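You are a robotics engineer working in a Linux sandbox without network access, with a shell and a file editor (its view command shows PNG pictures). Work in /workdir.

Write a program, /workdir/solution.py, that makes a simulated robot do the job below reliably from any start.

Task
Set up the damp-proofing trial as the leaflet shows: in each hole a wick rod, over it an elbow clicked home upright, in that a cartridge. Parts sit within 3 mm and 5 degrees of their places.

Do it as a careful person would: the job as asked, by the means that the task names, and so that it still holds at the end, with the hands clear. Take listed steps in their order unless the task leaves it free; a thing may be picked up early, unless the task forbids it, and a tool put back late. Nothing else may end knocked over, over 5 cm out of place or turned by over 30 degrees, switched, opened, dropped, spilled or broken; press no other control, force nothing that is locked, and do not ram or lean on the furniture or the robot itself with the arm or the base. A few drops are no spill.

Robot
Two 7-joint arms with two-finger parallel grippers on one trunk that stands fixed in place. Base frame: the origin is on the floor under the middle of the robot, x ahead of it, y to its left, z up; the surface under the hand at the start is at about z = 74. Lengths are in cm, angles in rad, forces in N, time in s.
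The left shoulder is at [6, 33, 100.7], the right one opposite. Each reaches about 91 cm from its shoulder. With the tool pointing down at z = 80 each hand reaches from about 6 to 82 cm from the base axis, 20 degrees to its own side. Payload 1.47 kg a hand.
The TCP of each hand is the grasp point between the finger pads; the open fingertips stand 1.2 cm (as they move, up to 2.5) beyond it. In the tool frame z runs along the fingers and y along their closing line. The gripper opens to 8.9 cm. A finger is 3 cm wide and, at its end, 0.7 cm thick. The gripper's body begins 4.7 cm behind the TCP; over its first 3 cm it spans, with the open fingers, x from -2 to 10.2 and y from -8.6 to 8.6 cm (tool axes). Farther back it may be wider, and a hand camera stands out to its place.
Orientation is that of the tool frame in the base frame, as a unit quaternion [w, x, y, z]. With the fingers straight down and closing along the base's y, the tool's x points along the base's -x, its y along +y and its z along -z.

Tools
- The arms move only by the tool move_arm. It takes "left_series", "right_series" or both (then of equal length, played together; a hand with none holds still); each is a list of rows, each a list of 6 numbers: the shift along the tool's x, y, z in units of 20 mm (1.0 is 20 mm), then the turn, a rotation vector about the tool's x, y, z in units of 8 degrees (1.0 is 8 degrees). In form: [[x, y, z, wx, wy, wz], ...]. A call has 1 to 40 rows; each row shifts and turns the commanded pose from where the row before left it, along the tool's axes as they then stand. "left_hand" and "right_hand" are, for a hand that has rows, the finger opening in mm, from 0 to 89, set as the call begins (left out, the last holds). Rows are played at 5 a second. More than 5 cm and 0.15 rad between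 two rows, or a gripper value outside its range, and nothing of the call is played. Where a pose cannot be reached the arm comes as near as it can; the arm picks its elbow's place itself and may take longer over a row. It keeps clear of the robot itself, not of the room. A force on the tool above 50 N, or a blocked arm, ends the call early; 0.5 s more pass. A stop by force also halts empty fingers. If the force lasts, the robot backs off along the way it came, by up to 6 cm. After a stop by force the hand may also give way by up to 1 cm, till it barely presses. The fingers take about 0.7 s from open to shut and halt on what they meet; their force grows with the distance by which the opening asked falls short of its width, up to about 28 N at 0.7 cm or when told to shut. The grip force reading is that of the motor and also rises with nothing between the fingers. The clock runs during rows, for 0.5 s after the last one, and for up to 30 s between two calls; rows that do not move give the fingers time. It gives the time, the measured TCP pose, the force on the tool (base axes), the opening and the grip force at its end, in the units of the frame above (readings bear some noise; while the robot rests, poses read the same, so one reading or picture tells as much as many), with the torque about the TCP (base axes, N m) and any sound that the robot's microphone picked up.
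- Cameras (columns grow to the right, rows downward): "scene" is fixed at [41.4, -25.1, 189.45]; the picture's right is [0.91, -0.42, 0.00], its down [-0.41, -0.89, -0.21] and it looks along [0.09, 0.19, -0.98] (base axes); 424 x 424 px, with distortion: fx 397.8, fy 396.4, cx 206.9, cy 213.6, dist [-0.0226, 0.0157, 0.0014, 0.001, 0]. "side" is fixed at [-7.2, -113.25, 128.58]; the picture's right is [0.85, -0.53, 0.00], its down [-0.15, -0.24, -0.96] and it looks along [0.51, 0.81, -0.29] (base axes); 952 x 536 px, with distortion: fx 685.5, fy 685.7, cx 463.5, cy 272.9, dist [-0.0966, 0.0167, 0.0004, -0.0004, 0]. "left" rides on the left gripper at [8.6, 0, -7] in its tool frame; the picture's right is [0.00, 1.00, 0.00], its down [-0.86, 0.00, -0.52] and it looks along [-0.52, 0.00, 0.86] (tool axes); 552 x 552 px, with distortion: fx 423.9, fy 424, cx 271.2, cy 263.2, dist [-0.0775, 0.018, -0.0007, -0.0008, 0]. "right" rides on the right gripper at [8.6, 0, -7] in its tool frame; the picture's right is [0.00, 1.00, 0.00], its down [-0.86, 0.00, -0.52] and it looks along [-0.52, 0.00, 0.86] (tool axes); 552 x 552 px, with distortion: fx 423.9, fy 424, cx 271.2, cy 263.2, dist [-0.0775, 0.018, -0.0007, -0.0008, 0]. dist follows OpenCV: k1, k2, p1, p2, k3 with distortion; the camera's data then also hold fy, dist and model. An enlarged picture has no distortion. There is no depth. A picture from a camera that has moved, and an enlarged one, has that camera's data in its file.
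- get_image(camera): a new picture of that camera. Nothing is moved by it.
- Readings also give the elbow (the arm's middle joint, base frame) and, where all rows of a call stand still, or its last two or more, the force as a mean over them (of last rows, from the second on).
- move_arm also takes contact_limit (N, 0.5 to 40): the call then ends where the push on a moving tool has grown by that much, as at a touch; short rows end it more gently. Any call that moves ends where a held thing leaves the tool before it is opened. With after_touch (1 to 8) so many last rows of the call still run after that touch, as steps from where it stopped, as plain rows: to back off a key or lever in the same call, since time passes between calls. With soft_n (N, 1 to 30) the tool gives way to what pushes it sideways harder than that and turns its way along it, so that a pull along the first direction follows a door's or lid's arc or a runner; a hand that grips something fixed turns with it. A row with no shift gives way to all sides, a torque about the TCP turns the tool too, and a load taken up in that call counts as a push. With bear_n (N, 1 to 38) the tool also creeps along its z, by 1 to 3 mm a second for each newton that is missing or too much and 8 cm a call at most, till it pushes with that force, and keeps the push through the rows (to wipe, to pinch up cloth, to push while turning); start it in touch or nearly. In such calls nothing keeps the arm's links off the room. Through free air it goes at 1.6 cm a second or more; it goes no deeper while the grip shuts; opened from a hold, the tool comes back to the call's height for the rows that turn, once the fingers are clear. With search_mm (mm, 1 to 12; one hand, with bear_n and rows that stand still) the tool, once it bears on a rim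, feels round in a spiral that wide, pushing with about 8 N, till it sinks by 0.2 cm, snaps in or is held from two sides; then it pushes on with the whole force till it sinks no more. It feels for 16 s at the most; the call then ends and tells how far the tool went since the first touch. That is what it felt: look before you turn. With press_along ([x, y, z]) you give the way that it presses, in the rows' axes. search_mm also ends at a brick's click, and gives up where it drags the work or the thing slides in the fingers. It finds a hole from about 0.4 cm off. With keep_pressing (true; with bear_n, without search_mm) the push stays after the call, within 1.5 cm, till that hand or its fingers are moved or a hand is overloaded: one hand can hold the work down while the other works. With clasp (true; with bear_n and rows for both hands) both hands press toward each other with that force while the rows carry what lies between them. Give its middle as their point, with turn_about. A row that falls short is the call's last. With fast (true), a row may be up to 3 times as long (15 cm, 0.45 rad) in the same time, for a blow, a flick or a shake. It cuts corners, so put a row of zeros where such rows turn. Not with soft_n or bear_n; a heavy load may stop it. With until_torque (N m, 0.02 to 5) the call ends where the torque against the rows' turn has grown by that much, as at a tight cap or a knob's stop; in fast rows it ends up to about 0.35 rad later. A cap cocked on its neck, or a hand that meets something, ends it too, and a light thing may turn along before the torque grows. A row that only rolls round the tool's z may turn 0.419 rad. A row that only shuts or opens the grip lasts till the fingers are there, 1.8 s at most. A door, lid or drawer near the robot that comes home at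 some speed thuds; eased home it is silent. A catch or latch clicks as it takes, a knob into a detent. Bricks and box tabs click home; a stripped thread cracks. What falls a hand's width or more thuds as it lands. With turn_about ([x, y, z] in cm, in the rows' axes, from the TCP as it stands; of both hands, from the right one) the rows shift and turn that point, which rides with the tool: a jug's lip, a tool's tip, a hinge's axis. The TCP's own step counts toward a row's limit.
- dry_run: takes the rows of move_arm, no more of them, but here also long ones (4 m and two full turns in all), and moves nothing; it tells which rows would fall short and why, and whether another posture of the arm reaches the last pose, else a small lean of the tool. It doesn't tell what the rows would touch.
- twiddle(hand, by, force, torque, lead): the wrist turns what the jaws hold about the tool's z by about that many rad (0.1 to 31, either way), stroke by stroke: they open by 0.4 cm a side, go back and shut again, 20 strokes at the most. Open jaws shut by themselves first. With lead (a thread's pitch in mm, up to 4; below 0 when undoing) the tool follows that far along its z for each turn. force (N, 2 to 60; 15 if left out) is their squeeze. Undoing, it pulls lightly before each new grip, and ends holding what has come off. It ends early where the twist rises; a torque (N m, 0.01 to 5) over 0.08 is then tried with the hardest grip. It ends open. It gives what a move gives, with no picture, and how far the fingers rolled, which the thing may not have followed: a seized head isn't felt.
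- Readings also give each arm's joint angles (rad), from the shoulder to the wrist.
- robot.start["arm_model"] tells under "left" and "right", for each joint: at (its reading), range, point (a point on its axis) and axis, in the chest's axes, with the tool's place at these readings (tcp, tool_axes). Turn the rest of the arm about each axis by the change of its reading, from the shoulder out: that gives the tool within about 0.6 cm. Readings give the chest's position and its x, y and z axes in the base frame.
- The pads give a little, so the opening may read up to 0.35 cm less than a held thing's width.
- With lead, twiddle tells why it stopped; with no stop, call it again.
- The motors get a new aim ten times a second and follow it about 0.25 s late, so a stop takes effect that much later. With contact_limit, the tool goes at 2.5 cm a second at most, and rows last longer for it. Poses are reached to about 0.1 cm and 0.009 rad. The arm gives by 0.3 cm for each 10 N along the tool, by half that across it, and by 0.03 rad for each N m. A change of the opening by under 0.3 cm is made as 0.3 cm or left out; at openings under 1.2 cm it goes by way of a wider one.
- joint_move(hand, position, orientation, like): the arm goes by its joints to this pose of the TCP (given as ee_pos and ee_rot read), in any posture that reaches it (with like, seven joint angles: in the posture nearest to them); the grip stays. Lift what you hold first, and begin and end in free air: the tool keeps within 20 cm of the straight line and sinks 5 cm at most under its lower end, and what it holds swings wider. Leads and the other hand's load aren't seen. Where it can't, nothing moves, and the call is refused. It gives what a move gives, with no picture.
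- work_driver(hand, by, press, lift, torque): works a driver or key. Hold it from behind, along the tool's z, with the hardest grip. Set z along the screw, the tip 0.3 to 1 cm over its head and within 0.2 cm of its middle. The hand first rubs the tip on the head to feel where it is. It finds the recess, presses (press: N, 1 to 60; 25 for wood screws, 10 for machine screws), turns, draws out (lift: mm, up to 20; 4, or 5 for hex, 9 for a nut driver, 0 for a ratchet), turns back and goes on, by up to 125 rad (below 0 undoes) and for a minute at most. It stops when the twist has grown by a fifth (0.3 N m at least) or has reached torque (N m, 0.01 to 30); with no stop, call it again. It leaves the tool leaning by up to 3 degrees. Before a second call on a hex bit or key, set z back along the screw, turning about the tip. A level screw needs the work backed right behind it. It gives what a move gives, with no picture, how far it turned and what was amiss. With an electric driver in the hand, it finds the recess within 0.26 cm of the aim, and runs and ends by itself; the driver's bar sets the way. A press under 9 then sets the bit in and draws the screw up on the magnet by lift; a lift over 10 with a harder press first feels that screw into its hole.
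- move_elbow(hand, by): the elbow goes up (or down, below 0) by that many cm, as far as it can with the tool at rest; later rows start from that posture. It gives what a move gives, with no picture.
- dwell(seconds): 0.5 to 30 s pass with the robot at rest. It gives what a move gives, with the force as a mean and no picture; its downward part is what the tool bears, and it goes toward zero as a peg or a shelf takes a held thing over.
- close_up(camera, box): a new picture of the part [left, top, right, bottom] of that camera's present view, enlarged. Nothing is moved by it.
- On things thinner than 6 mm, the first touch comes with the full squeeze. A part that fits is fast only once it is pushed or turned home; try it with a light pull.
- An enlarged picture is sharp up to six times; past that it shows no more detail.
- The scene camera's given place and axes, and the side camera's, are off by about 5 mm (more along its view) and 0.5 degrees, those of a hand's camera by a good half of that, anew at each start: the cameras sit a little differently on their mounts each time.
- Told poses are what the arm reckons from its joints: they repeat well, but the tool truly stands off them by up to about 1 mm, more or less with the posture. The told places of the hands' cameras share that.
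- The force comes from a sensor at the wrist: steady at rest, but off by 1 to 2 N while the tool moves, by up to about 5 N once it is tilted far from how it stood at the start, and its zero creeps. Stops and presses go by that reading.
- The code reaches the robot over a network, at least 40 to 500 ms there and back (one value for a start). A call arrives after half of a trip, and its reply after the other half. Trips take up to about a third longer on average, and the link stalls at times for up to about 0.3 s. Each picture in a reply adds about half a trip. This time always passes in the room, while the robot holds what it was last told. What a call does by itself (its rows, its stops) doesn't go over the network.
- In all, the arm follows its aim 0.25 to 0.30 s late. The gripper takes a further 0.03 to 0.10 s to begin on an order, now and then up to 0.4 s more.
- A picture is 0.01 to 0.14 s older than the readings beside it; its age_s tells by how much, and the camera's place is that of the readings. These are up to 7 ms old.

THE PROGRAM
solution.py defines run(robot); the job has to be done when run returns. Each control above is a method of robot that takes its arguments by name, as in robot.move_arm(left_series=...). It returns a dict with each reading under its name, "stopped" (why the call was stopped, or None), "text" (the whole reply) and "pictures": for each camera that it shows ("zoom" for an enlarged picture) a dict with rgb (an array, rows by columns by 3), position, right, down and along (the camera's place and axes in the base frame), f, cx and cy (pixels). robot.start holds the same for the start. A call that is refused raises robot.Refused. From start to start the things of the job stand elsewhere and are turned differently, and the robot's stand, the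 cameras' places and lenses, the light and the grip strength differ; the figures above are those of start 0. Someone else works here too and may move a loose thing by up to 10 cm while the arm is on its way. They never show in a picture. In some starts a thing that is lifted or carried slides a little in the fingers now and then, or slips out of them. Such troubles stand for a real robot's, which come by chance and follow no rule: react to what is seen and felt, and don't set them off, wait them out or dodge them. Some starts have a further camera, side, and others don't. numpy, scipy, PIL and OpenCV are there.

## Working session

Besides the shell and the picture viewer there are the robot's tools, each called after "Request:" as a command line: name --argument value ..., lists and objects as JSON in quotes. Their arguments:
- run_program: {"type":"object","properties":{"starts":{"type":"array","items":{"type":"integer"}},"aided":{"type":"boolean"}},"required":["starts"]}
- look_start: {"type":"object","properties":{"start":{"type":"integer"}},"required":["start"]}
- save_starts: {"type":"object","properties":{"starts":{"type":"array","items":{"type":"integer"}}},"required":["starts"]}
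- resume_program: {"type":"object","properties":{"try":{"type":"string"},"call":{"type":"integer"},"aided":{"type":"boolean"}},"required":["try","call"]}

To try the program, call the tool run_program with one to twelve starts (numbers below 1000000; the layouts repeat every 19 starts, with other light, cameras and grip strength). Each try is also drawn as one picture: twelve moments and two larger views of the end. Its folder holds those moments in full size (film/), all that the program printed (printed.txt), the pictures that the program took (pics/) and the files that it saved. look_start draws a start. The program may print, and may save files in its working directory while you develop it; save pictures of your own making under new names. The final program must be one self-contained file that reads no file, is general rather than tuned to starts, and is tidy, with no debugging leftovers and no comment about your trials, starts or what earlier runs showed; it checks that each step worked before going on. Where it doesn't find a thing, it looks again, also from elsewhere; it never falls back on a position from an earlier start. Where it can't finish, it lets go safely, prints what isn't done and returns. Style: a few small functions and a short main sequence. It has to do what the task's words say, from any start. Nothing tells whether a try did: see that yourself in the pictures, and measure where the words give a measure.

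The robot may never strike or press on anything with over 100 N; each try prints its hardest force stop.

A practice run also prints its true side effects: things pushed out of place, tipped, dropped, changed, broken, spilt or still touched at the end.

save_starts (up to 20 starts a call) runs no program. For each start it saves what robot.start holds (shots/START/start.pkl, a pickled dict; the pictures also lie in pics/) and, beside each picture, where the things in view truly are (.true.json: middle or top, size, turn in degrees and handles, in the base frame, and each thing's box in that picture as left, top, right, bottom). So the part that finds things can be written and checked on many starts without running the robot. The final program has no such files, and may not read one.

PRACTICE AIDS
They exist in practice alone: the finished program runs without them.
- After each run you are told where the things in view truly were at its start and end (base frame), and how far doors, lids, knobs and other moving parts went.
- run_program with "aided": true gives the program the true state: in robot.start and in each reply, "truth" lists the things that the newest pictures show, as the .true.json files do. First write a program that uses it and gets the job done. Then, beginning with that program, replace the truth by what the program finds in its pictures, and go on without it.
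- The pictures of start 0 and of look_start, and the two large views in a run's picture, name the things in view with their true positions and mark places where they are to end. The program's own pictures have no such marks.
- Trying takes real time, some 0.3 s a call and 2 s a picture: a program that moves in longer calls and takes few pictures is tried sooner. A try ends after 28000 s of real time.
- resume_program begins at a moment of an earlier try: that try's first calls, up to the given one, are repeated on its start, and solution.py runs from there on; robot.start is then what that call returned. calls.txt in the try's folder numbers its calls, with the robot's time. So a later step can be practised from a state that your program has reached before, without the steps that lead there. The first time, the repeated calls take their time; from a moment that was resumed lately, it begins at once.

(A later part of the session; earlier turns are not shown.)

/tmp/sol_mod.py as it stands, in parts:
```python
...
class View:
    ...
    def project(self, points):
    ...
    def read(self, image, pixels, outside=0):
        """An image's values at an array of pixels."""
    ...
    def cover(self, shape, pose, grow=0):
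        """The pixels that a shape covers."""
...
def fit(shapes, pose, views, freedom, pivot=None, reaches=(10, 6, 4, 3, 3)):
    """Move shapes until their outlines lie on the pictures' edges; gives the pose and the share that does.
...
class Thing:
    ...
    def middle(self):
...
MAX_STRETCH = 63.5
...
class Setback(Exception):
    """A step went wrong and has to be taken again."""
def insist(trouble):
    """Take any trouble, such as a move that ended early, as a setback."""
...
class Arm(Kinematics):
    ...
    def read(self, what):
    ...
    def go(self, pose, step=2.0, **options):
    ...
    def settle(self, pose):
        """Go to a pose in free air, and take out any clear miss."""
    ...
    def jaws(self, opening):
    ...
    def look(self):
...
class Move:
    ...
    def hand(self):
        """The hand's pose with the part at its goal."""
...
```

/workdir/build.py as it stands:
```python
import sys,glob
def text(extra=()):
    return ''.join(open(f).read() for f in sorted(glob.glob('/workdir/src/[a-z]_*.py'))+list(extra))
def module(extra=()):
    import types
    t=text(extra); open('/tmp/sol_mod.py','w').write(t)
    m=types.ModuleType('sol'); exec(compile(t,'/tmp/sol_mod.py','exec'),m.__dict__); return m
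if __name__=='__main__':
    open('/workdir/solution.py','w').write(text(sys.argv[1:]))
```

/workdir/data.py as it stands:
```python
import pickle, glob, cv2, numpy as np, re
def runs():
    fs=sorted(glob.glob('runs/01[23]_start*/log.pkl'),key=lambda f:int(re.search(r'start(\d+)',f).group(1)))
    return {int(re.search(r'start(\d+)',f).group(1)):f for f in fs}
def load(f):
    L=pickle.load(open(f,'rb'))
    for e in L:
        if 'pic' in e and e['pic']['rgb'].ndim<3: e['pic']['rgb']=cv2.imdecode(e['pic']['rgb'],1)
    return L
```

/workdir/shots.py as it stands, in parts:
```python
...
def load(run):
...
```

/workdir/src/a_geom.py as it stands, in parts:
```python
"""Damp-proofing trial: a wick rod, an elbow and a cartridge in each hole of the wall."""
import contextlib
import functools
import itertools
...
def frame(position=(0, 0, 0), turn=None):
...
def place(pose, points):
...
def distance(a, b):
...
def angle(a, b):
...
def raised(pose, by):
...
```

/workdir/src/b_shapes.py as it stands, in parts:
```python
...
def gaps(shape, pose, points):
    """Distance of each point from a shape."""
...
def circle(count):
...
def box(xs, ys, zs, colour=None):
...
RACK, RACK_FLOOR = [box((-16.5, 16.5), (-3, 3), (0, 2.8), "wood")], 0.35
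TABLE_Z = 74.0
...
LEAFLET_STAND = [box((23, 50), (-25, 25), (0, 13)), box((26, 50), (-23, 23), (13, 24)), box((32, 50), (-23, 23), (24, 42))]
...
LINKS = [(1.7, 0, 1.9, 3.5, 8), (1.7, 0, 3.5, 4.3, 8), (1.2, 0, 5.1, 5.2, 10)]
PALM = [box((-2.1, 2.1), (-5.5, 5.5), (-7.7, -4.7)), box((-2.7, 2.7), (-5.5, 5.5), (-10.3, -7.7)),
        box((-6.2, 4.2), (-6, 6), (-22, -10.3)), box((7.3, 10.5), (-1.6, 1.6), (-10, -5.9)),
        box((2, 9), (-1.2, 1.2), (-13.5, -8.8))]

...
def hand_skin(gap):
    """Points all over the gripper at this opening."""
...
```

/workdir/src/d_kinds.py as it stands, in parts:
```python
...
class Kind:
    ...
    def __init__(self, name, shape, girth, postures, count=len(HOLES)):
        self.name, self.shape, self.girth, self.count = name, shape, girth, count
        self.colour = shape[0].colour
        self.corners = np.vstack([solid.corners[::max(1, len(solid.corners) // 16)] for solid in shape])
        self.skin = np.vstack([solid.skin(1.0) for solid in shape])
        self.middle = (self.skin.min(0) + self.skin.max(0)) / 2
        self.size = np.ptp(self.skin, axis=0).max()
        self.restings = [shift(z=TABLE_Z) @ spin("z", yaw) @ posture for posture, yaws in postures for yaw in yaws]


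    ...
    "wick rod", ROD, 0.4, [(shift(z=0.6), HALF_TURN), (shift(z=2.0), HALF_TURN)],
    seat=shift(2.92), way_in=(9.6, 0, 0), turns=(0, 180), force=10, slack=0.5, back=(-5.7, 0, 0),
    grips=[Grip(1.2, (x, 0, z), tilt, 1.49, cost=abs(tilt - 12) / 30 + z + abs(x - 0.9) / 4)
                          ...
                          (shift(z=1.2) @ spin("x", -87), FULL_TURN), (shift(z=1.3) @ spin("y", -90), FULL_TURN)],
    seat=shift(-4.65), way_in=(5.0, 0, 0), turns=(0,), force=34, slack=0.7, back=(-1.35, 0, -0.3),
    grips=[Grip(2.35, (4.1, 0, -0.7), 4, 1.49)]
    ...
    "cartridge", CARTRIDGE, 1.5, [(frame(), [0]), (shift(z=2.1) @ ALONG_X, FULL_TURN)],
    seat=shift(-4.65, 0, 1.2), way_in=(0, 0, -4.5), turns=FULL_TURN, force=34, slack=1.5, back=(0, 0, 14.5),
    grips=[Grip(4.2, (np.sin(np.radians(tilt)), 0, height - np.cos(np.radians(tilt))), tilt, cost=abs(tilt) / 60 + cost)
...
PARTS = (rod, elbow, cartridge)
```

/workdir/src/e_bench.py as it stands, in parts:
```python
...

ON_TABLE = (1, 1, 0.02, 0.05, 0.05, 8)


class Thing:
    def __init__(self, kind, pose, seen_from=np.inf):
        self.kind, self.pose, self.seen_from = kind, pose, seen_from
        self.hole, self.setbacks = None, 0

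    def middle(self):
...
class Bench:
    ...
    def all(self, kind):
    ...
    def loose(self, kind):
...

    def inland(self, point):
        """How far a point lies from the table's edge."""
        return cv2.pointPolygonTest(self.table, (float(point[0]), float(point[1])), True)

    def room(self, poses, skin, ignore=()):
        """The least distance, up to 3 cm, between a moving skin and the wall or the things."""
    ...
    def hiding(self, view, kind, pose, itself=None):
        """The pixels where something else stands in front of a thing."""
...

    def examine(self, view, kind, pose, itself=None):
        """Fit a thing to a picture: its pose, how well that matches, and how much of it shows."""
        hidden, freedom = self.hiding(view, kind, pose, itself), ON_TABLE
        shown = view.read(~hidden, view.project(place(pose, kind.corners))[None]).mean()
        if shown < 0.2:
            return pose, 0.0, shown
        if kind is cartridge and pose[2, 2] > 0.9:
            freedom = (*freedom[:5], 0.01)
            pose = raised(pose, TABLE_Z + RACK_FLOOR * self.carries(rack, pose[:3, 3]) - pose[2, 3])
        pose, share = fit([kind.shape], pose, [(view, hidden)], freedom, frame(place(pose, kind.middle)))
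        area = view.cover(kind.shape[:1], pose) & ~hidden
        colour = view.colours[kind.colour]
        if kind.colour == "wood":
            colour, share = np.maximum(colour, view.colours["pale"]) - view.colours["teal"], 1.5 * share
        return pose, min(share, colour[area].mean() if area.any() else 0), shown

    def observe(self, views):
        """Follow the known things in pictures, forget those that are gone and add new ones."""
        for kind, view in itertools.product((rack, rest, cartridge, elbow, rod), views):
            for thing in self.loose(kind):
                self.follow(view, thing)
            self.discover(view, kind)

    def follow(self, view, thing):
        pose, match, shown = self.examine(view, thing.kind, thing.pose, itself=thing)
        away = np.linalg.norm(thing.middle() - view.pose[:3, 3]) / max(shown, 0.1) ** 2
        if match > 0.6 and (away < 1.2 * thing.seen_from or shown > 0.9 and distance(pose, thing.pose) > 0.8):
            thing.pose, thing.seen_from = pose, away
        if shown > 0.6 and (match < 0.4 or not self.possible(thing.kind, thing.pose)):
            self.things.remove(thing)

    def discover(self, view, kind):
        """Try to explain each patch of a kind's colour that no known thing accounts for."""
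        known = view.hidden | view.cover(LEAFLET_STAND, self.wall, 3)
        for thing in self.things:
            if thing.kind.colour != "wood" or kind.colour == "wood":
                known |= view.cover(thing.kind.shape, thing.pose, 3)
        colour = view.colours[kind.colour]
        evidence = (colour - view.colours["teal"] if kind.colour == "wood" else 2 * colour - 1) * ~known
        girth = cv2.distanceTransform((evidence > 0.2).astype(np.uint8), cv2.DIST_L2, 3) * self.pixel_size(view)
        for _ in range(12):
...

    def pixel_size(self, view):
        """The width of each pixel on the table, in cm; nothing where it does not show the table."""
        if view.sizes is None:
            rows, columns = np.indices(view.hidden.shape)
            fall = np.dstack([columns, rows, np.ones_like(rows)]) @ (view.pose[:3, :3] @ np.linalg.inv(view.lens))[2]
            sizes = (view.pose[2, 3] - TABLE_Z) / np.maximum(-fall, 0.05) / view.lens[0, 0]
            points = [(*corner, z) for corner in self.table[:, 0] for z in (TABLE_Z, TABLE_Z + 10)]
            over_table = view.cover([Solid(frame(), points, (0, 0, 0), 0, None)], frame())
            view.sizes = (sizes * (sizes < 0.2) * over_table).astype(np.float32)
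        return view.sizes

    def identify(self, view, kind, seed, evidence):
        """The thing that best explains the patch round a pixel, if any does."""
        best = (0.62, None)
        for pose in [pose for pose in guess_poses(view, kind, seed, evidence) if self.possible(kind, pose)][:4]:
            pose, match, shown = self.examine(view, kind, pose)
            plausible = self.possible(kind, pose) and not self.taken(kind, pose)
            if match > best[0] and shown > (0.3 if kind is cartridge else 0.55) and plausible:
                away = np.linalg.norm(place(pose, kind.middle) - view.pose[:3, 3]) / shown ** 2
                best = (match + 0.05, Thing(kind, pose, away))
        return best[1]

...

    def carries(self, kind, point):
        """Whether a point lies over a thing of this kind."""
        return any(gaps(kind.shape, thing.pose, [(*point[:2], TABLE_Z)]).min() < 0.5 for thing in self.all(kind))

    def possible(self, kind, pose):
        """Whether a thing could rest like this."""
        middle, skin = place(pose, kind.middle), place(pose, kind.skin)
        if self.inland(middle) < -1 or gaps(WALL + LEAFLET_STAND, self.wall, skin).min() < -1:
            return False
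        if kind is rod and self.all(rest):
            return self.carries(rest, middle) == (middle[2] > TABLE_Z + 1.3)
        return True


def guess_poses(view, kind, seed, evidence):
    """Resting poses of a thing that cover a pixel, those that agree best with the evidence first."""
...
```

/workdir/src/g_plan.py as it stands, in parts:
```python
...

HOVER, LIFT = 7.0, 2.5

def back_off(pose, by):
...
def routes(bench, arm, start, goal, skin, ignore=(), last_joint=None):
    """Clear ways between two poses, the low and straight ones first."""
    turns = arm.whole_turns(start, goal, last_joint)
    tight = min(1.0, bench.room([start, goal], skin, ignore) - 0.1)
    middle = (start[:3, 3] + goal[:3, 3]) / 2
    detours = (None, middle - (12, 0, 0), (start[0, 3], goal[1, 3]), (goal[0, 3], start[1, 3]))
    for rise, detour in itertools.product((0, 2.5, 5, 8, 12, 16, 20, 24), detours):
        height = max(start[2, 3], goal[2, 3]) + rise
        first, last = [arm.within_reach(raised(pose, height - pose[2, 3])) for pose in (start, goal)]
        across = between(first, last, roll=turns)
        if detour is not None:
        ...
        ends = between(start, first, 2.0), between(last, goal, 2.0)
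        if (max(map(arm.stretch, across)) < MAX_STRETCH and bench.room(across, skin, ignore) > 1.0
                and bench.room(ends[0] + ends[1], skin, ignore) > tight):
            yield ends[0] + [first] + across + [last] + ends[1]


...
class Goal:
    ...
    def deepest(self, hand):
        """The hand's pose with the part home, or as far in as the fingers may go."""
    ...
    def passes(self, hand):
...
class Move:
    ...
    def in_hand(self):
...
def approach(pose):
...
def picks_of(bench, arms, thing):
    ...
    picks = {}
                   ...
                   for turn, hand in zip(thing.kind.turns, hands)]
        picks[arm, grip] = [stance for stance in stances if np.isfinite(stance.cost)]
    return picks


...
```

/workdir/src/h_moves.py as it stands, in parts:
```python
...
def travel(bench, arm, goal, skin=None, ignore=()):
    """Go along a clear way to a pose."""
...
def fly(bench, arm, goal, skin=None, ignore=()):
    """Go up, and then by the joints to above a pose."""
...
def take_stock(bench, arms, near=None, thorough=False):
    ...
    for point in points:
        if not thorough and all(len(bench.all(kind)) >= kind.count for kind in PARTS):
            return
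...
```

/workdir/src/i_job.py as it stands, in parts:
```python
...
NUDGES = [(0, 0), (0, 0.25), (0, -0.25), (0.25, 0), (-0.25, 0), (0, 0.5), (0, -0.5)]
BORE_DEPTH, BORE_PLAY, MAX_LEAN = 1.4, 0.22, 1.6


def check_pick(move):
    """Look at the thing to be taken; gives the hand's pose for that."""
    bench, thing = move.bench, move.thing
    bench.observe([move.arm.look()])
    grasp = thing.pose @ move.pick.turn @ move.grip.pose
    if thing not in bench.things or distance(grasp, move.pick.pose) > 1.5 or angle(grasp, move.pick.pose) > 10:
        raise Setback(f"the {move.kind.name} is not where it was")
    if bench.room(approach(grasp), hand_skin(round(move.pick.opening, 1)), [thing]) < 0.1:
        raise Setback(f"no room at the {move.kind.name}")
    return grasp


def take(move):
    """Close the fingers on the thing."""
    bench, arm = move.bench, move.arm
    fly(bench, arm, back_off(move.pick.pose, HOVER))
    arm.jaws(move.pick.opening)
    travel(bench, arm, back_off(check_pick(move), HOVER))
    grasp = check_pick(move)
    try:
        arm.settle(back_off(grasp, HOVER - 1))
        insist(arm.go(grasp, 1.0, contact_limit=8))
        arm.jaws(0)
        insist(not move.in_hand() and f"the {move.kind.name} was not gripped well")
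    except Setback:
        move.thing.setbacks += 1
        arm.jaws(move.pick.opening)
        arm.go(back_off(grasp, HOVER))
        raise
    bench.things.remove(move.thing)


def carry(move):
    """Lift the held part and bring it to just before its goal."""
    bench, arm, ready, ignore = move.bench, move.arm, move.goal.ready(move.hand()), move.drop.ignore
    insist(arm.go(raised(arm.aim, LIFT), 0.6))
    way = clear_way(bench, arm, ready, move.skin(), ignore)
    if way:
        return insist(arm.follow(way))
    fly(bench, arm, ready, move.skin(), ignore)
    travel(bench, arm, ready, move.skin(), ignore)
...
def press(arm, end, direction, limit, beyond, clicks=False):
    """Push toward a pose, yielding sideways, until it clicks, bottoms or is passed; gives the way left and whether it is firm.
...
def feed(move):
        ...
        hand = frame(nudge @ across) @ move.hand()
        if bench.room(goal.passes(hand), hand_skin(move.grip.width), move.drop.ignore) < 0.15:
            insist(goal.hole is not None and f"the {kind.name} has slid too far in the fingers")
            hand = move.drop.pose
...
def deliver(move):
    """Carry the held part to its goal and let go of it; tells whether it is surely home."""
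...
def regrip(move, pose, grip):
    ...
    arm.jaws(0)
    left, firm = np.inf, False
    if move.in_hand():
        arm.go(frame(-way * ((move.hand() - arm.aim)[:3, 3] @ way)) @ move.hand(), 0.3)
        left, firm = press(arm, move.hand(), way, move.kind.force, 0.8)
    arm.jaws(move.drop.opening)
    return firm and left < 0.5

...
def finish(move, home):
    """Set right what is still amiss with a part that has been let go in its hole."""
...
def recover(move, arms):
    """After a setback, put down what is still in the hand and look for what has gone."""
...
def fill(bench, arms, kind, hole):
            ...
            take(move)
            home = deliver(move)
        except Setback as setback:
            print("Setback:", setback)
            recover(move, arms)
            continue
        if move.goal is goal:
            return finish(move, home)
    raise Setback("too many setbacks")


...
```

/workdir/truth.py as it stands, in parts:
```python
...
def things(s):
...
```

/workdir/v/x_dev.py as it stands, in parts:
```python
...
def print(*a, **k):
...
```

View /workdir/v/a.png

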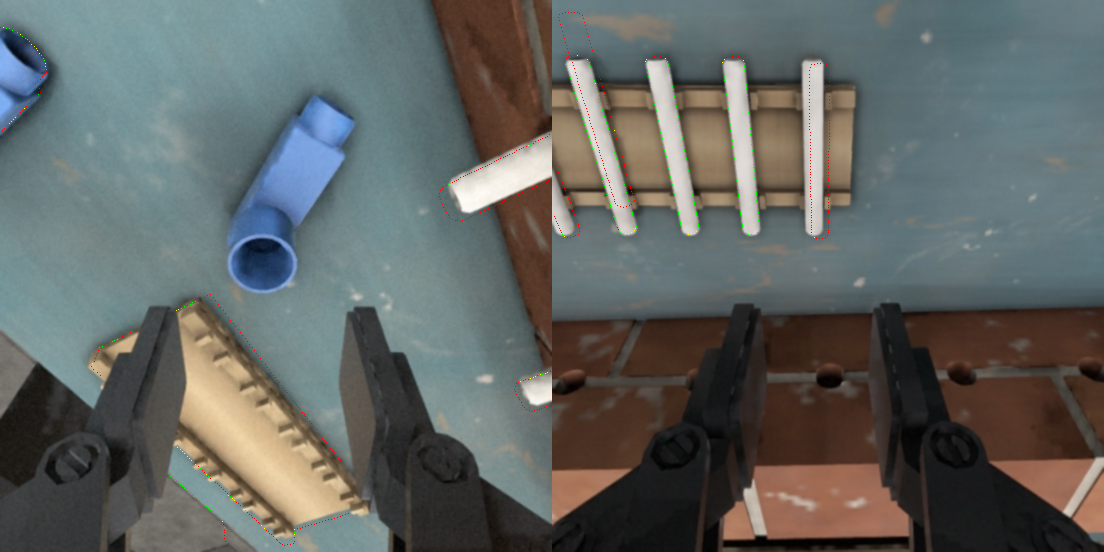

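```bash
cd /workdir && cp -r src /tmp/src_018 && python3 - <<'E'
import re
def sub(f,a,b,n=1):
    s=open(f).read(); assert s.count(a)>=1,(f,a); open(f,'w').write(s.replace(a,b) if n==0 else s.replace(a,b,n))
sub('src/a_geom.py','import contextlib\n','import collections\nimport contextlib\n')
sub('src/b_shapes.py','''PALM = [box((-2.1, 2.1), (-5.5, 5.5), (-7.7, -4.7)), box((-2.7, 2.7), (-5.5, 5.5), (-10.3, -7.7)),
        box((-6.2, 4.2), (-6, 6), (-22, -10.3)), box((7.3, 10.5), (-1.6, 1.6), (-10, -5.9)),
        box((2, 9), (-1.2, 1.2), (-13.5, -8.8))]''','''PALM = [box((-2.1, 2.1), (-5.5, 5.5), (-7.9, -4.7)), box((-6.4, 4.2), (-6, 6), (-22, -7.9)),
        box((7.3, 10.5), (-1.6, 1.6), (-10, -5.9)), box((2, 9), (-1.2, 1.2), (-13.5, -8.8))]''')
sub('src/d_kinds.py','''        self.size = np.ptp(self.skin, axis=0).max()
''','''        self.bulk = np.vstack([self.skin, 0.7 * self.middle + 0.3 * self.skin])
        self.size = np.ptp(self.skin, axis=0).max()
''')
sub('src/d_kinds.py','way_in=(9.6, 0, 0)','way_in=(10.8, 0, 0)')
sub('src/d_kinds.py','way_in=(5.0, 0, 0)','way_in=(6.2, 0, 0)')
sub('src/d_kinds.py','way_in=(0, 0, -4.5)','way_in=(0, 0, -5.5)')
f='src/e_bench.py'
s=open(f).read()
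a=s.index('    def examine('); b=s.index('    def pixel_size(')
s=s[:a]+'''    def examine(self, view, kind, pose, itself=None):
        """Fit a thing to a picture."""
        hidden, freedom = self.hiding(view, kind, pose, itself), ON_TABLE
        shown = view.read(~hidden, view.project(place(pose, kind.corners))[None]).mean()
        if shown < 0.2:
            return Sight(pose, 0.0, 0.0, shown, np.inf)
        if kind is cartridge and pose[2, 2] > 0.9:
            freedom = (*freedom[:5], 0.01)
            pose = raised(pose, TABLE_Z + RACK_FLOOR * self.carries(rack, pose[:3, 3]) - pose[2, 3])
        pose, share = fit([kind.shape], pose, [(view, hidden)], freedom, frame(place(pose, kind.middle)))
        area = view.cover(kind.shape[:1], pose) & ~hidden
        colour = view.colours[kind.colour]
        if kind.colour == "wood":
            colour, share = np.maximum(colour, view.colours["pale"]) - view.colours["teal"], 1.5 * share
        filled = colour[area].mean() if area.any() else 0.0
        away = np.linalg.norm(place(pose, kind.middle) - view.pose[:3, 3]) / shown ** 2
        return Sight(pose, min(share, filled), filled, shown, away)

    def observe(self, views):
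        """Follow the known things in pictures, forget those that are gone and add new ones."""
        for kind, view in itertools.product((rack, rest, cartridge, elbow, rod), views):
            for thing in self.loose(kind):
                if thing in self.things:
                    self.follow(view, thing)
            self.discover(view, kind)

    def follow(self, view, thing):
        kind, sight = thing.kind, self.examine(view, thing.kind, thing.pose, thing)
        closer = sight.away < 1.2 * thing.seen_from
        if kind in PARTS and sight.shown > 0.8 and sight.match < (0.92 if closer else 0.4):
            evidence, girth = self.unexplained(view, kind, thing)
            girth *= view.cover(kind.shape, thing.pose)
            if girth.max() > kind.girth:
                sight = self.identify(view, kind, girth, evidence, max(0.62, sight.match + 0.05), thing) or sight
        if sight.match > 0.6 and (closer or sight.shown > 0.9 and distance(sight.pose, thing.pose) > 0.8):
            thing.pose, thing.seen_from = sight.pose, sight.away
            self.things = [other for other in self.things if other not in self.overlapping(kind, thing.pose, thing)]
        if sight.shown > 0.6:
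            thing.match = sight.match
            if sight.match < 0.4 and sight.filled < 0.6 or not self.possible(kind, thing.pose):
                self.things.remove(thing)

    def unexplained(self, view, kind, itself=None):
        """How well each pixel shows a kind's colour with no known thing there, and how deep it lies in such a patch."""
        known = view.hidden | view.cover(LEAFLET_STAND, self.wall, 3)
        for thing in self.things:
            if thing is not itself and (thing.kind.colour != "wood" or kind.colour == "wood"):
                known |= view.cover(thing.kind.shape, thing.pose, 3)
        colour = view.colours[kind.colour]
        evidence = (colour - view.colours["teal"] if kind.colour == "wood" else 2 * colour - 1) * ~known
        return evidence, cv2.distanceTransform((evidence > 0.2).astype(np.uint8), cv2.DIST_L2, 3) * self.pixel_size(view)

    def discover(self, view, kind):
        """Try to explain each patch of a kind's colour that no known thing accounts for."""
        evidence, girth = self.unexplained(view, kind)
        for _ in range(12):
            if girth.max() < kind.girth:
                break
            sight = self.identify(view, kind, girth, evidence, 0.62 if len(self.all(kind)) < kind.count else 0.8)
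            seed = cv2.minMaxLoc(girth)[3]
            cv2.circle(girth, seed, int(max(2.0, 2 * kind.girth) / self.pixel_size(view)[seed[::-1]]), 0, -1)
            if sight:
                self.things.append(Thing(kind, sight.pose, sight.away))
                explained = view.cover(kind.shape, sight.pose, 3)
                evidence[explained], girth[explained] = 0, 0

'''+s[b:]
a=s.index('    def identify('); b=s.index('    def carries(')
s=s[:a]+'''    def identify(self, view, kind, girth, evidence, needed, itself=None):
        """The sight of a thing that best explains the thickest patch, if any matches well enough."""
        best, guesses = None, guess_poses(view, kind, np.array(cv2.minMaxLoc(girth)[3]), evidence)
        for pose in itertools.islice(filter(functools.partial(self.possible, kind), guesses), 4):
            sight = self.examine(view, kind, pose, itself)
            plausible = self.possible(kind, sight.pose) and not self.overlapping(kind, sight.pose, itself)
            if sight.match > needed and sight.shown > (0.3 if kind is cartridge else 0.55) and plausible:
                best, needed = sight, sight.match + 0.05
        return best

    def overlapping(self, kind, pose, itself=None):
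        """The known things of a kind that already fill some of this room."""
        near = [other for other in self.loose(kind) if other is not itself and distance(other.pose, pose) < kind.size]
        return [other for other in near if gaps(kind.shape, other.pose, place(pose, kind.bulk)).min() < -0.3]

'''+s[b:]
s=s.replace('''        self.hole, self.setbacks = None, 0
''','''        self.hole, self.match, self.setbacks, self.failed_grasps = None, 1.0, 0, []
''')
s=s.replace('''ON_TABLE = (1, 1, 0.02, 0.05, 0.05, 8)
''','''ON_TABLE = (1, 1, 0.02, 0.05, 0.05, 8)
Sight = collections.namedtuple("Sight", "pose match filled shown away")
''')
s=s.replace('''    def inland(self''','''    def missing(self):
        return sum(max(0, kind.count - len(self.all(kind))) for kind in PARTS)

    def inland(self''')
s=s.replace('''            self.things = [other for other in self.things if other not in self.overlapping(kind, thing.pose, thing)]
''','''            for double in self.overlapping(kind, thing.pose, thing):
                self.things.remove(double)
''')
s=s.replace('self.inland(middle) < -1 or','self.inland(middle) < 0.5 or')
open(f,'w').write(s)
sub('src/h_moves.py','if not thorough and all(len(bench.all(kind)) >= kind.count for kind in PARTS):','if not thorough and not bench.missing():')
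sub('src/g_plan.py','''        if (max(map(arm.stretch, across)) < MAX_STRETCH and bench.room(across, skin, ignore) > 1.0
                and bench.room(ends[0] + ends[1], skin, ignore) > tight):''','''        if (max(map(arm.stretch, across)) < MAX_STRETCH and bench.room(across, skin, ignore) > 1.0
                and bench.room(ends[0] + ends[1], skin, ignore) > tight
                and bench.room([raised(pose, -SAG) for pose in across], skin, ignore) > 0):''')
sub('src/g_plan.py','HOVER, LIFT = 7.0, 2.5','HOVER, LIFT, SAG = 7.0, 2.5, 2.2')
sub('src/g_plan.py','''        picks[arm, grip] = [stance for stance in stances if np.isfinite(stance.cost)]
''','''        picks[arm, grip] = [stance for stance in stances if np.isfinite(stance.cost) and sum(
            distance(stance.pose, failed) < 1.5 and angle(stance.pose, failed) < 40 for failed in thing.failed_grasps) < 2]
''')
f='src/i_job.py'
s=open(f).read()
a=s.index('def check_pick('); b=s.index('def carry(')
s=s[:a]+'''def check_pick(move):
    """Look at the thing to be taken; gives the hand's pose for that."""
    bench, thing, missing = move.bench, move.thing, move.bench.missing()
    bench.observe([move.arm.look()])
    if thing in bench.things and thing.match < 0.4:
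        bench.things.remove(thing)
    grasp = thing.pose @ move.pick.turn @ move.grip.pose
    if thing not in bench.things or distance(grasp, move.pick.pose) > 1.5 or angle(grasp, move.pick.pose) > 10:
        raise Setback(f"the {move.kind.name} is not where it was")
    insist(bench.missing() > missing and "a part has gone from its place")
    if bench.room(approach(grasp), hand_skin(round(move.pick.opening, 1)), [thing]) < 0.1:
        raise Setback(f"no room at the {move.kind.name}")
    return grasp


def line_up(move):
    """Come to hover over the thing, until two looks agree on its place; gives the hand's pose for taking it."""
    fly(move.bench, move.arm, back_off(move.pick.pose, HOVER))
    move.arm.jaws(move.pick.opening)
    grasp = check_pick(move)
    for _ in range(3):
        travel(move.bench, move.arm, back_off(grasp, HOVER))
        before, grasp = grasp, check_pick(move)
        if distance(before, grasp) < 0.4:
            return grasp
    raise Setback(f"the place of the {move.kind.name} is unclear")


def take(move):
    """Close the fingers on the thing."""
    arm, thing, grasp = move.arm, move.thing, line_up(move)
    try:
        arm.settle(back_off(grasp, HOVER - 1))
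        insist(arm.go(grasp, 1.0, contact_limit=8))
        arm.jaws(0)
        insist(not move.in_hand() and f"the {move.kind.name} was not gripped well")
    except Setback:
        thing.setbacks += 1
        thing.failed_grasps.append(grasp)
        arm.jaws(move.pick.opening)
        arm.go(back_off(grasp, HOVER))
        raise
    move.bench.things.remove(thing)


'''+s[b:]
s=s.replace('''        if bench.room(goal.passes(hand), hand_skin(move.grip.width), move.drop.ignore) < 0.15:
''','''        cramped = bench.room(goal.passes(hand), hand_skin(move.grip.width), move.drop.ignore) < 0.15
        if cramped or distance(hand, goal.deepest(hand)) > MAX_OVERHANG:
''')
s=s.replace('BORE_DEPTH, BORE_PLAY, MAX_LEAN = 1.4, 0.22, 1.6','BORE_DEPTH, BORE_PLAY, MAX_OVERHANG, MAX_LEAN = 1.4, 0.22, 4.65, 1.6')
open(f,'w').write(s)
E
python3 build.py && (time timeout 560 python3 t14.py 0 1 2 3 4 5 6 7 8 9 > v/p1.txt & timeout 560 python3 t14.py 10 11 12 13 14 15 16 17 18 > v/p2.txt; wait); cat v/p1.txt v/p2.txt | cut -c1-330
```

```text
0 5s 19 Rc[61, -45][y60t0>y30t0] Lc[75, 37][y135t-15>y-180t-15] Lw4 Lw3 Lw2 Lw1 Rw0 Le[51, 31][y108t-45>y90t-45] Le4 Le3 Le2 Le1 Le[43, 25][y96t0>y120t0] Re0s61 Lc4[y-180t-15>y165t-15] Rc3[y-180t-15>y-135t-15] Rc2[y45t0>y90t0] Rc1[y75t0>y120t0] Rc0[y75t0>y105t0]
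1 4s 17 Rc[53, -35][y135t0>y105t0] Rc[69, -21][y90t0>y60t0] Lw4 Lw3 Rw2 Rw1 Lw0 Le4 Le3@ Le2@ Le1@ Le0@ Lc4[y30t0>y105t0] Lc3[y105t-15>y150t-15] Rc2[y-45t0>y0t0] Rc1[y75t0>y120t0] Rc0[y-75t0>y-60t0]
2 4s 18 Rc[58, -45][y120t0>y75t0] Rc[74, -31][y-165t-15>y165t-15] Rc[72, -43][y-180t-30>y60t60] Lw4 Lw3 Lw2 Lw1 Rw0 Le4 Le3 Le2 Le1@ Le0@s61 Rc4[y-180t-15>y-135t-15]s61 Rc3[y165t-15>y-150t-15] Rc2[y-90t0>y-45t0] Rc1[y75t0>y120t0] Rc0[y135t-15>y165t-15]
3 4s 19 Rc[57, -35][y105t0>y75t0] Rc[69, -35][y105t0>y75t0] Rc[79, -21][y-135t-15>y-165t-15]s60 Lw4@ Lw3 Lw2 Lw1 Lw0 Le4 Le3 Le2@ Le1@ Le[45, 23][y-76t45>y-90t45] Le0 Lc4[y120t-33>y-180t-33] Rc3[y-180t-33>y-135t-33] Rc2[y-105t-15>y-135t-15] Rc1[y75t0>y120t0] Rc0[y75t0>y105t0]
4 4s 20 Rc[68, -44][y75t0>y45t0] Rc[84, -26][y-165t-33>y-180t-33] Lc[80, 42][y135t-33>y165t-33] Lw4 Lw3 Lw2 Lw1 Rw0 Le[54, 30][y-143t0>y-180t0] Le4 Le3 Le2 Le1 Le[50, -8][y-158t0>y-150t0] Re0 Lc4[y-165t-33>y-180t-33] Rc3[y-180t-33>y-135t-33] Rc2[y165t-15>y-150t-15] Rc1[y-150t-15>y-105t-15] Rc0[y-180t-33>y-165t-33]
5 4s 18 Rc[40, -38][y120t0>y75t0] Rc[74, -30][y-135t-15>y-165t-15] Lw4 Lw3 Rw2 Rw1 Lw0 Le4 Le3@ Le2@ Le1@ Le[40, -2][y63t0>y90t0] Le0 Rc4[y-180t-33>y-135t-33] Rc3[y135t-15>y-135t-15] Rc2[y-45t0>y0t0] Rc1[y75t0>y120t0] Rc0[y75t0>y120t0]
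6 4s 17 Rc[43, -45][y120t0>y75t0] Lw4 Rw3 Rw2 Rw1 Rw0 Le4@ Le3@ Le2@ Le[37, -5][y70t0>y60t0] Le1 Le0@ Rc4[y-165t-15>y-120t-15] Rc3[y90t0>y135t0] Rc2[y60t0>y105t0] Rc1[y30t0>y75t0] Rc0[y75t0>y105t0]
7 4s 19 Rc[39, -45][y120t0>y75t0] Rc[51, -45][y-60t0>y-105t0] Lw4 Lw3 Lw2 Lw1 Lw0 Le4 Le3@ Le2@ Le[35, 27][y-143t0>y-150t0] Le1 Le[37, -17][y86t-45>y90t-45] Le0 Lc4[y150t-15>y165t-15] Rc3[y-45t0>y0t0] Rc2[y105t0>y165t0] Rc1[y30t0>y75t0] Rc0[y-180t-15>y-165t-15]
8 3s 17 Lc[68, 32][y15t0>y60t0] Lw4 Lw3 Lw2 Lw1 Rw0 Le[46, 24][y41t0>y30t0] Le4 Re3 Le2 Le1 Re0s62 Rc4[y-180t-15>y-135t-15] Lc3[y105t0>y75t0] Rc2[y105t0>y165t0] Rc1[y30t0>y75t0] Rc0[y75t0>y105t0]
9 4s 19 Rc[71, -35][y75t0>y45t0] Rc[79, -21][y-150t-15>y-165t-15]s60 Lw4 Lw3 Lw2 Lw1 Lw0 Le[51, 41][y110t0>y120t0] Le4 Le3 Le2@ Le1@ Le[45, 5][y-60t45>y-90t45] Le0 Lc4[y120t-33>y-180t-33] Rc3[y-180t-33>y-135t-33] Rc2[y-120t-15>y-135t-15] Rc1[y75t0>y120t0] Rc0[y-60t0>y-30t0]
10 4s 18 Rc[79, -24][y-150t-15>y-180t-15] Lc[79, 70][y165t-33>y-150t-33]s61 Lw4 Lw3 Lw2 Lw1 Lw0@ Le[55, 52][y107t0>y90t0] Le4 Le3 Le2@ Le1@ Le0@ Lc4[y-180t-33>y-150t-33] Lc3[y135t-33>y-180t-33] Rc2[y-180t-33>y-150t-33] Rc1[y-180t-15>y-150t-15] Lc0[y-150t-33>y135t-33]s61
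11 4s 17 Rc[40, -54][y75t0>y30t0] Rc[64, -44][y135t0>y90t0] Rw4 Rw3 Rw2 Rw1 Rw0 Re4 Le3 Le2@ Le1@ Le0@ Rc4[y60t0>y105t0] Rc3[y105t0>y-180t0] Rc2[y45t0>y105t0] Rc1[y75t0>y120t0] Rc0[y105t0>y150t0]
12 4s 18 Rc[41, -41][y120t0>y75t0] Rc[69, -21][y75t0>y60t0] Rc[59, -35][y150t0>y105t0] Lw4 Lw3 Rw2 Rw1 Lw0 Le4 Le3@ Le2@ Le1@ Le0@ Lc4[y105t-15>y-180t-15] Rc3[y-165t-15>y-120t-15] Rc2[y105t0>y150t0] Rc1[y75t0>y120t0] Rc0[y-75t0>y-30t0]
13 4s 19 Rc[50, -35][y-180t0>y135t0] Lc[64, 53][y30t0>y90t0] Lw4@ Lw3 Lw2 Lw1 Lw0 Le[32, 25][y-55t0>y-90t0] Le4 Le3 Le2@ Le1@ Le[28, 21][y-92t45>y-90t45] Le0 Lc4[y75t0>y60t0] Rc3[y-150t-15>y-105t-15] Rc2[y105t0>y150t0] Rc1[y-45t0>y0t0] Rc0[y120t0>y150t0]
14 3s 19 Rc[56, -50][y-180t0>y150t0] Rc[68, -50][y-60t0>y-90t0] Rc[74, -40][y-150t-15>y-180t-15] Lw4 Lw3 Lw2 Lw1 Rw0 Le4@ Le3 Le2@ Le1@ Le[38, -10][y-156t0>y-150t0] Re0 Rc4[y-180t-15>y-135t-15] Rc3[y60t0>y120t0] Rc2[y75t0>y135t0] Rc1[y45t0>y90t0] Rc0[y-180t-15>y-165t-15]
15 4s 19 Rc[61, -45][y120t0>y75t0] Rc[69, -31][y105t0>y75t0] Lw4 Rw3 Rw2 Rw1 Rw0 Le4 Le3@ Le[37, -7][y111t-45>y90t-45] Le2 Le[35, -7][y41t0>y30t0] Le1 Le0@ Rc4[y-165t-15>y-120t-15] Rc3[y30t0>y90t0] Rc2[y30t0>y90t0] Rc1[y-105t0>y-60t0] Rc0[y-75t0>y-60t0]
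16 5s 20 Rc[66, -40][y105t0>y75t0] Rc[40, -46][y150t0>y105t0] Rc[74, -26][y-150t-15>y-180t-15] Lw4 Lw3 Rw2 Rw1 Rw0 Le[46, 32][y-130t0>y-150t0] Le4 Le3 Le2 Le1@ Le[42, -10][y113t-45>y90t-45] Le0 Rc4[y-165t-33>y-120t-33] Rc3[y165t-15>y-135t-15] Rc2[y45t0>y90t0] Rc1[y75t0>y120t0] Rc0[y105t0>y150t0]
17 4s 17 Rc[69, -42][y105t0>y75t0] Rc[79, -26][y-135t-15>y-165t-15] Lw4 Lw3 Lw2 Rw1 Rw0 Le4 Le3 Le2@ Le1@ Le0@s61 Rc4[y-180t-33>y-135t-33] Rc3[y-180t-15>y-135t-15] Rc2[y135t-15>y-180t-15] Rc1[y75t0>y120t0] Rc0[y-180t-15>y-165t-15]
18 4s 18 Rc[36, -50][y60t0>y15t0] Rc[66, -50][y120t0>y75t0] Lw4 Lw3 Lw2 Lw1 Rw0 Re4s61 Le3 Le2 Le1@ Le[42, -20][y-138t0>y-150t0] Re0 Rc4[y-180t-15>y-135t-15] Rc3[y60t0>y120t0] Rc2[y75t0>y135t0] Rc1[y45t0>y105t0] Rc0[y30t0>y60t0]
real	0m40.167s
user	0m39.565s
sys	0m0.111s
```

```bash
cd /workdir && grep -h -B4 -A3 "#.*held thing left" runs/01[78]*/log.txt | sed -E 's/ T \[[^]]*\]//; s/ j3,7 \[[^]]*\]//; s/ +/ /g' | cut -c1-230; grep -h SLID runs/018*/log.txt | cut -c1-100
```

```text
 #526 t907 r 2 [ 69.3 -20.97 92.95] [-90.2 -0.2 -0.1] F [-0.7 0.3 0.9] g 6.16 
 #527 t910 r 7 [ 69.25 -20.97 86.94] [-90.2 -0.2 -0.1] F [-1. 0.2 0.4] g 6.16 
 #528 t912 r 3 [ 69.27 -20.98 86.98] [-90.2 -0.2 -0.1] F [-0.7 0.1 0.7] g 4.12 
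 #529 t914 r 5 [ 69.31 -20.95 89.47] [-90.2 -0.2 -0.1] F [-0.8 -0.2 -1.5] g 4.12 
 #531 t916 r 25 [ 67.24 -21.01 99.22] [-89.1 -0.2 0. ] F [-0.9 0. 0.3] g 0.0 stopped in row 7 (right hand): the held thing left the tool; the commanded pose is now the measured one heard: thud
! carry: stopped in row 7 (right hand): the held thing left the tool; the commanded pose is now the measured one
! deliver: stopped in row 7 (right hand): the held thing left the tool; the commanded pose is now the measured one
 #533 t919 r 7 [ 67.26 -21.04 104.95] [-89.1 -0.2 -0.2] F [-0.8 0.2 0.5] g 0.0 
--
 #114 t201 l 3 [63.46 27.86 82.56] [ 0.2 4.2 -0.1] F [-0.1 0.2 -0.5] g 3.15 
 #115 t203 l 4 [56.35 27.81 82.6 ] [ 0.2 4.4 -0.1] F [-0.1 -0.1 0.2] g 3.15 
 #116 t204 l 1 [56.31 27.92 81.6 ] [-0.3 4.2 -0.1] F [ 0.1 0.1 -0.2] g 3.15 
 #117 t205 l 3 [56.37 27.91 81.69] [-0.3 4.2 -0.1] F [-0.9 0.3 2.5] g 0.0 
 #118 t206 l 8 [57.1 27.85 81.89] [-0.3 4.1 -0.1] F [-1.1 0.1 -0.1] g 0.0 stopped in row 4 (left hand): the held thing left the tool; the commanded pose is now the measured one
! push_home: stopped in row 4 (left hand): the held thing left the tool; the commanded pose is now the measured one
! deliver: stopped in row 4 (left hand): the held thing left the tool; the commanded pose is now the measured one
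END t206 real 224 cpu 23
--
 #67 t138 l 4 [46.58 17.92 82.38] [ 0.1 4.8 -0. ] F [-0.1 0.2 -0.2] g 3.16 
 #68 t139 l 1 [46.72 17.98 81.57] [ 0.1 4.1 -0. ] F [0.4 0.2 0.8] g 3.16 
 #69 t140 l 1 [46.63 17.99 81.6 ] [-0.3 4.1 0. ] F [0.7 0.1 2.4] g 3.16 
 #70 t142 l 3 [46.55 17.94 81.58] [-0.4 3.7 0.4] F [-0.6 0.7 2.5] g 0.0 
 #71 t142 l 8 [47.24 17.93 81.69] [-0.4 3.7 0.4] F [ 0.3 -0.1 0. ] g 0.0 stopped in row 3 (left hand): the held thing left the tool; the commanded pose is now the measured one
! push_home: stopped in row 3 (left hand): the held thing left the tool; the commanded pose is now the measured one
! deliver: stopped in row 3 (left hand): the held thing left the tool; the commanded pose is now the measured one
END t142 real 163 cpu 23
--
 #63 t138 l 1 [57.63 3.58 91.88] [135. -32.9 -0.2] F [-0.5 0. -0.7] g 6.19 
 #64 t141 l 6 [59.91 1.32 86.73] [135. -32.9 -0.2] F [-0.1 0.1 -0.1] g 6.19 
 #65 t143 l 3 [59.91 1.31 86.74] [135. -32.8 -0.1] F [-0.2 0.3 -0.3] g 4.12 
 #66 t144 l 5 [59.92 1.29 89.24] [135. -32.9 -0.2] F [ 0. 0.1 -2.2] g 4.12 
 #68 t147 l 35 [59.95 8.4 97.36] [137.3 -33.3 -0. ] F [ 0.5 -0.6 -0.2] g 0.0 stopped in row 8 (left hand): the held thing left the tool; the commanded pose is now the measured one heard: thud
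! carry: stopped in row 8 (left hand): the held thing left the tool; the commanded pose is now the measured one
! deliver: stopped in row 8 (left hand): the held thing left the tool; the commanded pose is now the measured one
P Setback: stopped in row 8 (left hand): the held thing left the tool; the commanded pose is now the measured one
> grip shift [ 0.2  -0.02  0.3 ] turn [-0.66 -4.17  0.07] SLID est-true [-0.05 -0.08  0.04] axis [ 1
> grip shift [-0.03 -0.09  1.86] turn [ 0.09 -0.77 -0.03] SLID est-true [0.03 0.15 0.03] axis [ 0.01
> grip shift [1.14 0.01 0.42] turn [-0.02 -3.41 -0.04] SLID est-true [-0.04  0.02  0.05] axis [1.   
```

```bash
cd /workdir && python3 - <<'E'
f='src/i_job.py'
s=open(f).read()
s=s.replace('''    left, firm = np.inf, False
    if move.in_hand():
        arm.go(frame(-way * ((move.hand() - arm.aim)[:3, 3] @ way)) @ move.hand(), 0.3)
        left, firm = press(arm, move.hand(), way, move.kind.force, 0.8)
    arm.jaws(move.drop.opening)
''','''    if not move.in_hand():
        arm.jaws(move.drop.opening)
        move.bench.things.remove(move.thing)
        raise Setback(f"the {move.kind.name} has fallen out")
    arm.go(frame(-way * ((move.hand() - arm.aim)[:3, 3] @ way)) @ move.hand(), 0.3)
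    left, firm = press(arm, move.hand(), way, move.kind.force, 0.8)
    arm.jaws(move.drop.opening)
''')
s=s.replace('''            home = deliver(move)
        except Setback as setback:
            print("Setback:", setback)
            recover(move, arms)
            continue
        if move.goal is goal:
            return finish(move, home)
''','''            home = deliver(move)
            if move.goal is goal:
                return finish(move, home)
        except Setback as setback:
            if move.thing in bench.things and move.thing.hole is not None:
                raise
            print("Setback:", setback)
            recover(move, arms)
''')
open(f,'w').write(s)
E
cat > t25.py <<'E'
# replay of observe over the shots of a run, from the first recorded state
from shots import *
import sys,os,time
from multiprocessing import Pool
NAMES={"wick rod":"wick rod","elbow":"feed elbow","cartridge":"fluid cartridge"}
def one(a):
    run,i=a; e=load(run)[i]; b=bench(e); t0=time.time(); before=[(t,t.middle()) for t in b.things]; b.observe([view(e)]); out=[]
    for t,m in before:
        if t not in b.things: out.append(f'removed {t.kind.name} {m.round(1)}')
        elif np.linalg.norm(t.middle()-m)>.6: out.append(f'moved {t.kind.name} {m.round(1)}->{t.middle().round(1)} match {t.match:.2f}')
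    out+=[f'new {t.kind.name} {t.middle().round(1)}' for t in b.things if t not in [x for x,_ in before]]
    return f'{run} {i} {time.time()-t0:.1f}s '+'; '.join(out)
if __name__=='__main__':
    for l in Pool(2).map(one,[('018_start3',i) for i in (3,12,15,18,22,28,31,35,39,40,55)]+[('018_start4',i) for i in (31,35,38,41,44,48)]+[('018_start10',37),('018_start2',38)]): print(l)
E
python3 build.py v/x_dev.py && python3 -c "import solution"; rm -f log.txt; python3 t25.py
```

```text
018_start3 3 1.8s removed wick rod [43.9  3.8 76. ]
018_start3 12 0.4s removed wick rod [44.9 -1.1 76. ]
018_start3 15 0.4s moved wick rest [46.   3.7 74.8]->[45.4  3.2 74.8] match 0.83; removed wick rod [44.9 -1.1 76. ]
018_start3 18 0.9s new wick rest [45.7  3.2 74.9]
018_start3 22 0.4s removed wick rod [44.9 -1.1 76. ]; moved wick rod [43.6 -1.3 76. ]->[44.6 -1.3 76. ] match 0.88
018_start3 28 2.1s moved cartridge [ 78.7 -16.7  76.1]->[ 74.6 -16.8  76.1] match 1.00
018_start3 31 0.7s moved elbow [63.4 54.2 77.6]->[64.7 54.8 76.6] match 0.94
018_start3 35 1.7s moved elbow [64.2 54.7 77.6]->[64.9 54.7 76.6] match 0.99
018_start3 39 2.4s moved elbow [63.8 54.5 77.6]->[64.7 54.5 76.5] match 0.96
018_start3 40 1.5s 
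018_start3 55 1.0s moved elbow [63.8 54.5 77.6]->[64.7 54.8 76.6] match 0.99
018_start4 31 0.5s moved elbow [62.4 41.6 77.6]->[63.7 41.4 76.6] match 0.96
018_start4 35 0.5s 
018_start4 38 1.3s moved elbow [62.4 41.6 77.6]->[63.6 41.4 76.6] match 0.98
018_start4 41 0.9s moved elbow [62.4 41.6 77.6]->[63.5 41.3 76.6] match 0.92
018_start4 44 0.4s 
018_start4 48 0.6s moved elbow [62.6 41.5 77.6]->[63.5 41.4 76.5] match 0.89
018_start10 37 0.6s removed elbow [45.9 62.  76.6]
018_start2 38 1.1s removed elbow [37.8 37.6 76.6]; new elbow [33.5 41.4 76.6]
```

```bash
cd /workdir; cat t11.py | head -40; (nohup python3 t11.py > v/p_new2.txt 2>&1 &) ; sleep 1
```

```text
import data, build, cv2, numpy as np, dbg, mont, pickle, sys, time
S=build.module(); np.set_printoptions(precision=2,suppress=True,linewidth=200)
NAMES={'wick rod':'wick rod','feed elbow':'elbow','fluid cartridge':'cartridge','wick rest':'wick rest','cartridge block':'rack'}
def centre(t): return S.place(t.pose,(2.3,0,1.35)) if t.kind is S.elbow else t.middle()
def compare(bench,truth):
    out=[]; used=set(); worst={}
    for t in truth:
        c=[x for x in bench.things if x.kind.name==NAMES.get(t['name'])]
        x=min(c,key=lambda x:np.linalg.norm(centre(x)-t['centre']),default=None)
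        if x is None or np.linalg.norm(centre(x)-t['centre'])>2.5: out.append(f"MISS {t['name']} {t['centre']}"); continue
        used.add(id(x)); d=np.linalg.norm(centre(x)-t['centre']); a=0
        if x.kind in (S.rod,S.elbow):
            m=360 if x.kind is S.elbow else 180; a=abs((S.heading(x.pose[:3,0])-t['yaw']-90+m/2)%m-m/2)
        w=worst.setdefault(x.kind.name,[0,0]); w[0]=max(w[0],round(float(d),2)); w[1]=max(w[1],round(a,1))
    out+=[f'EXTRA {x.kind.name} {centre(x)} z{x.pose[2,:3]}' for x in bench.things if id(x) not in used]
    return worst,out
def calibrate(E,cast):
    p=dict(E[0]['pic']); p['rgb']=np.max([e['pic']['rgb'] for e in E[:3]],0)
    mount=S.inverse(dbg.toolpose(S,E[0]))@S.camera_pose(E[0]['pic']); v=S.View(p,mount,cast); v.hidden[480:]=True
    P,q=S.fit([S.fingers(E[0]['gap'],S.PADS)],np.eye(4),[(v,v.hidden)],(.2,.2,.4,.17,.17,.17),pivot=mount,reaches=(24,14,8,5,3,3))
    return S.inverse(mount)@S.inverse(P)@mount
if __name__=='__main__':
  R=data.runs()
  for s in [int(a) for a in sys.argv[1:]] or R:
    L=data.load(R[s]); t0=time.time()
    for h in ('left','right'):
        E=[e for e in L if e['hand']==h]; cast=S.colour_cast([e['pic'] for e in E[:2]]); fix=calibrate(E,cast)
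        for e in E:
            e['v']=v=S.View(e['pic'],S.camera_pose(e['pic'])@fix,cast); v.hidden=v.cover(S.fingers(e['gap'],S.PADS+S.LINKS[:2]),dbg.toolpose(S,e),4)
    V=[e['v'] for e in L if e['tag']=='survey']; wall=S.find_wall(V); bench=S.Bench(wall,S.find_table(V)); ims=[]
    bench.observe(V)
    for e in L:
        if e['tag']!='survey': bench.observe([e['v']])
        if len(sys.argv)==2: ims.append(dbg.draw(S,e['v'],[(t.kind.shape,t.pose) for t in bench.things]))
    truth={(t['name'],tuple(t['centre'])):t for e in L for t in e['truth']}.values()
    w,o=compare(bench,truth); tb=S.place(S.inverse(wall),np.c_[bench.table[:,0],bench.table[:,0,0]*0])
    print(s,wall[:2,3],round(S.heading(wall[:3,0]),2),tb.min(0)[:2].round(),tb.max(0)[:2].round(),w,round(time.time()-t0,1)); [print('    ',x) for x in o]
    if ims: mont.mont(ims,4,'v/a.png',.8)
```

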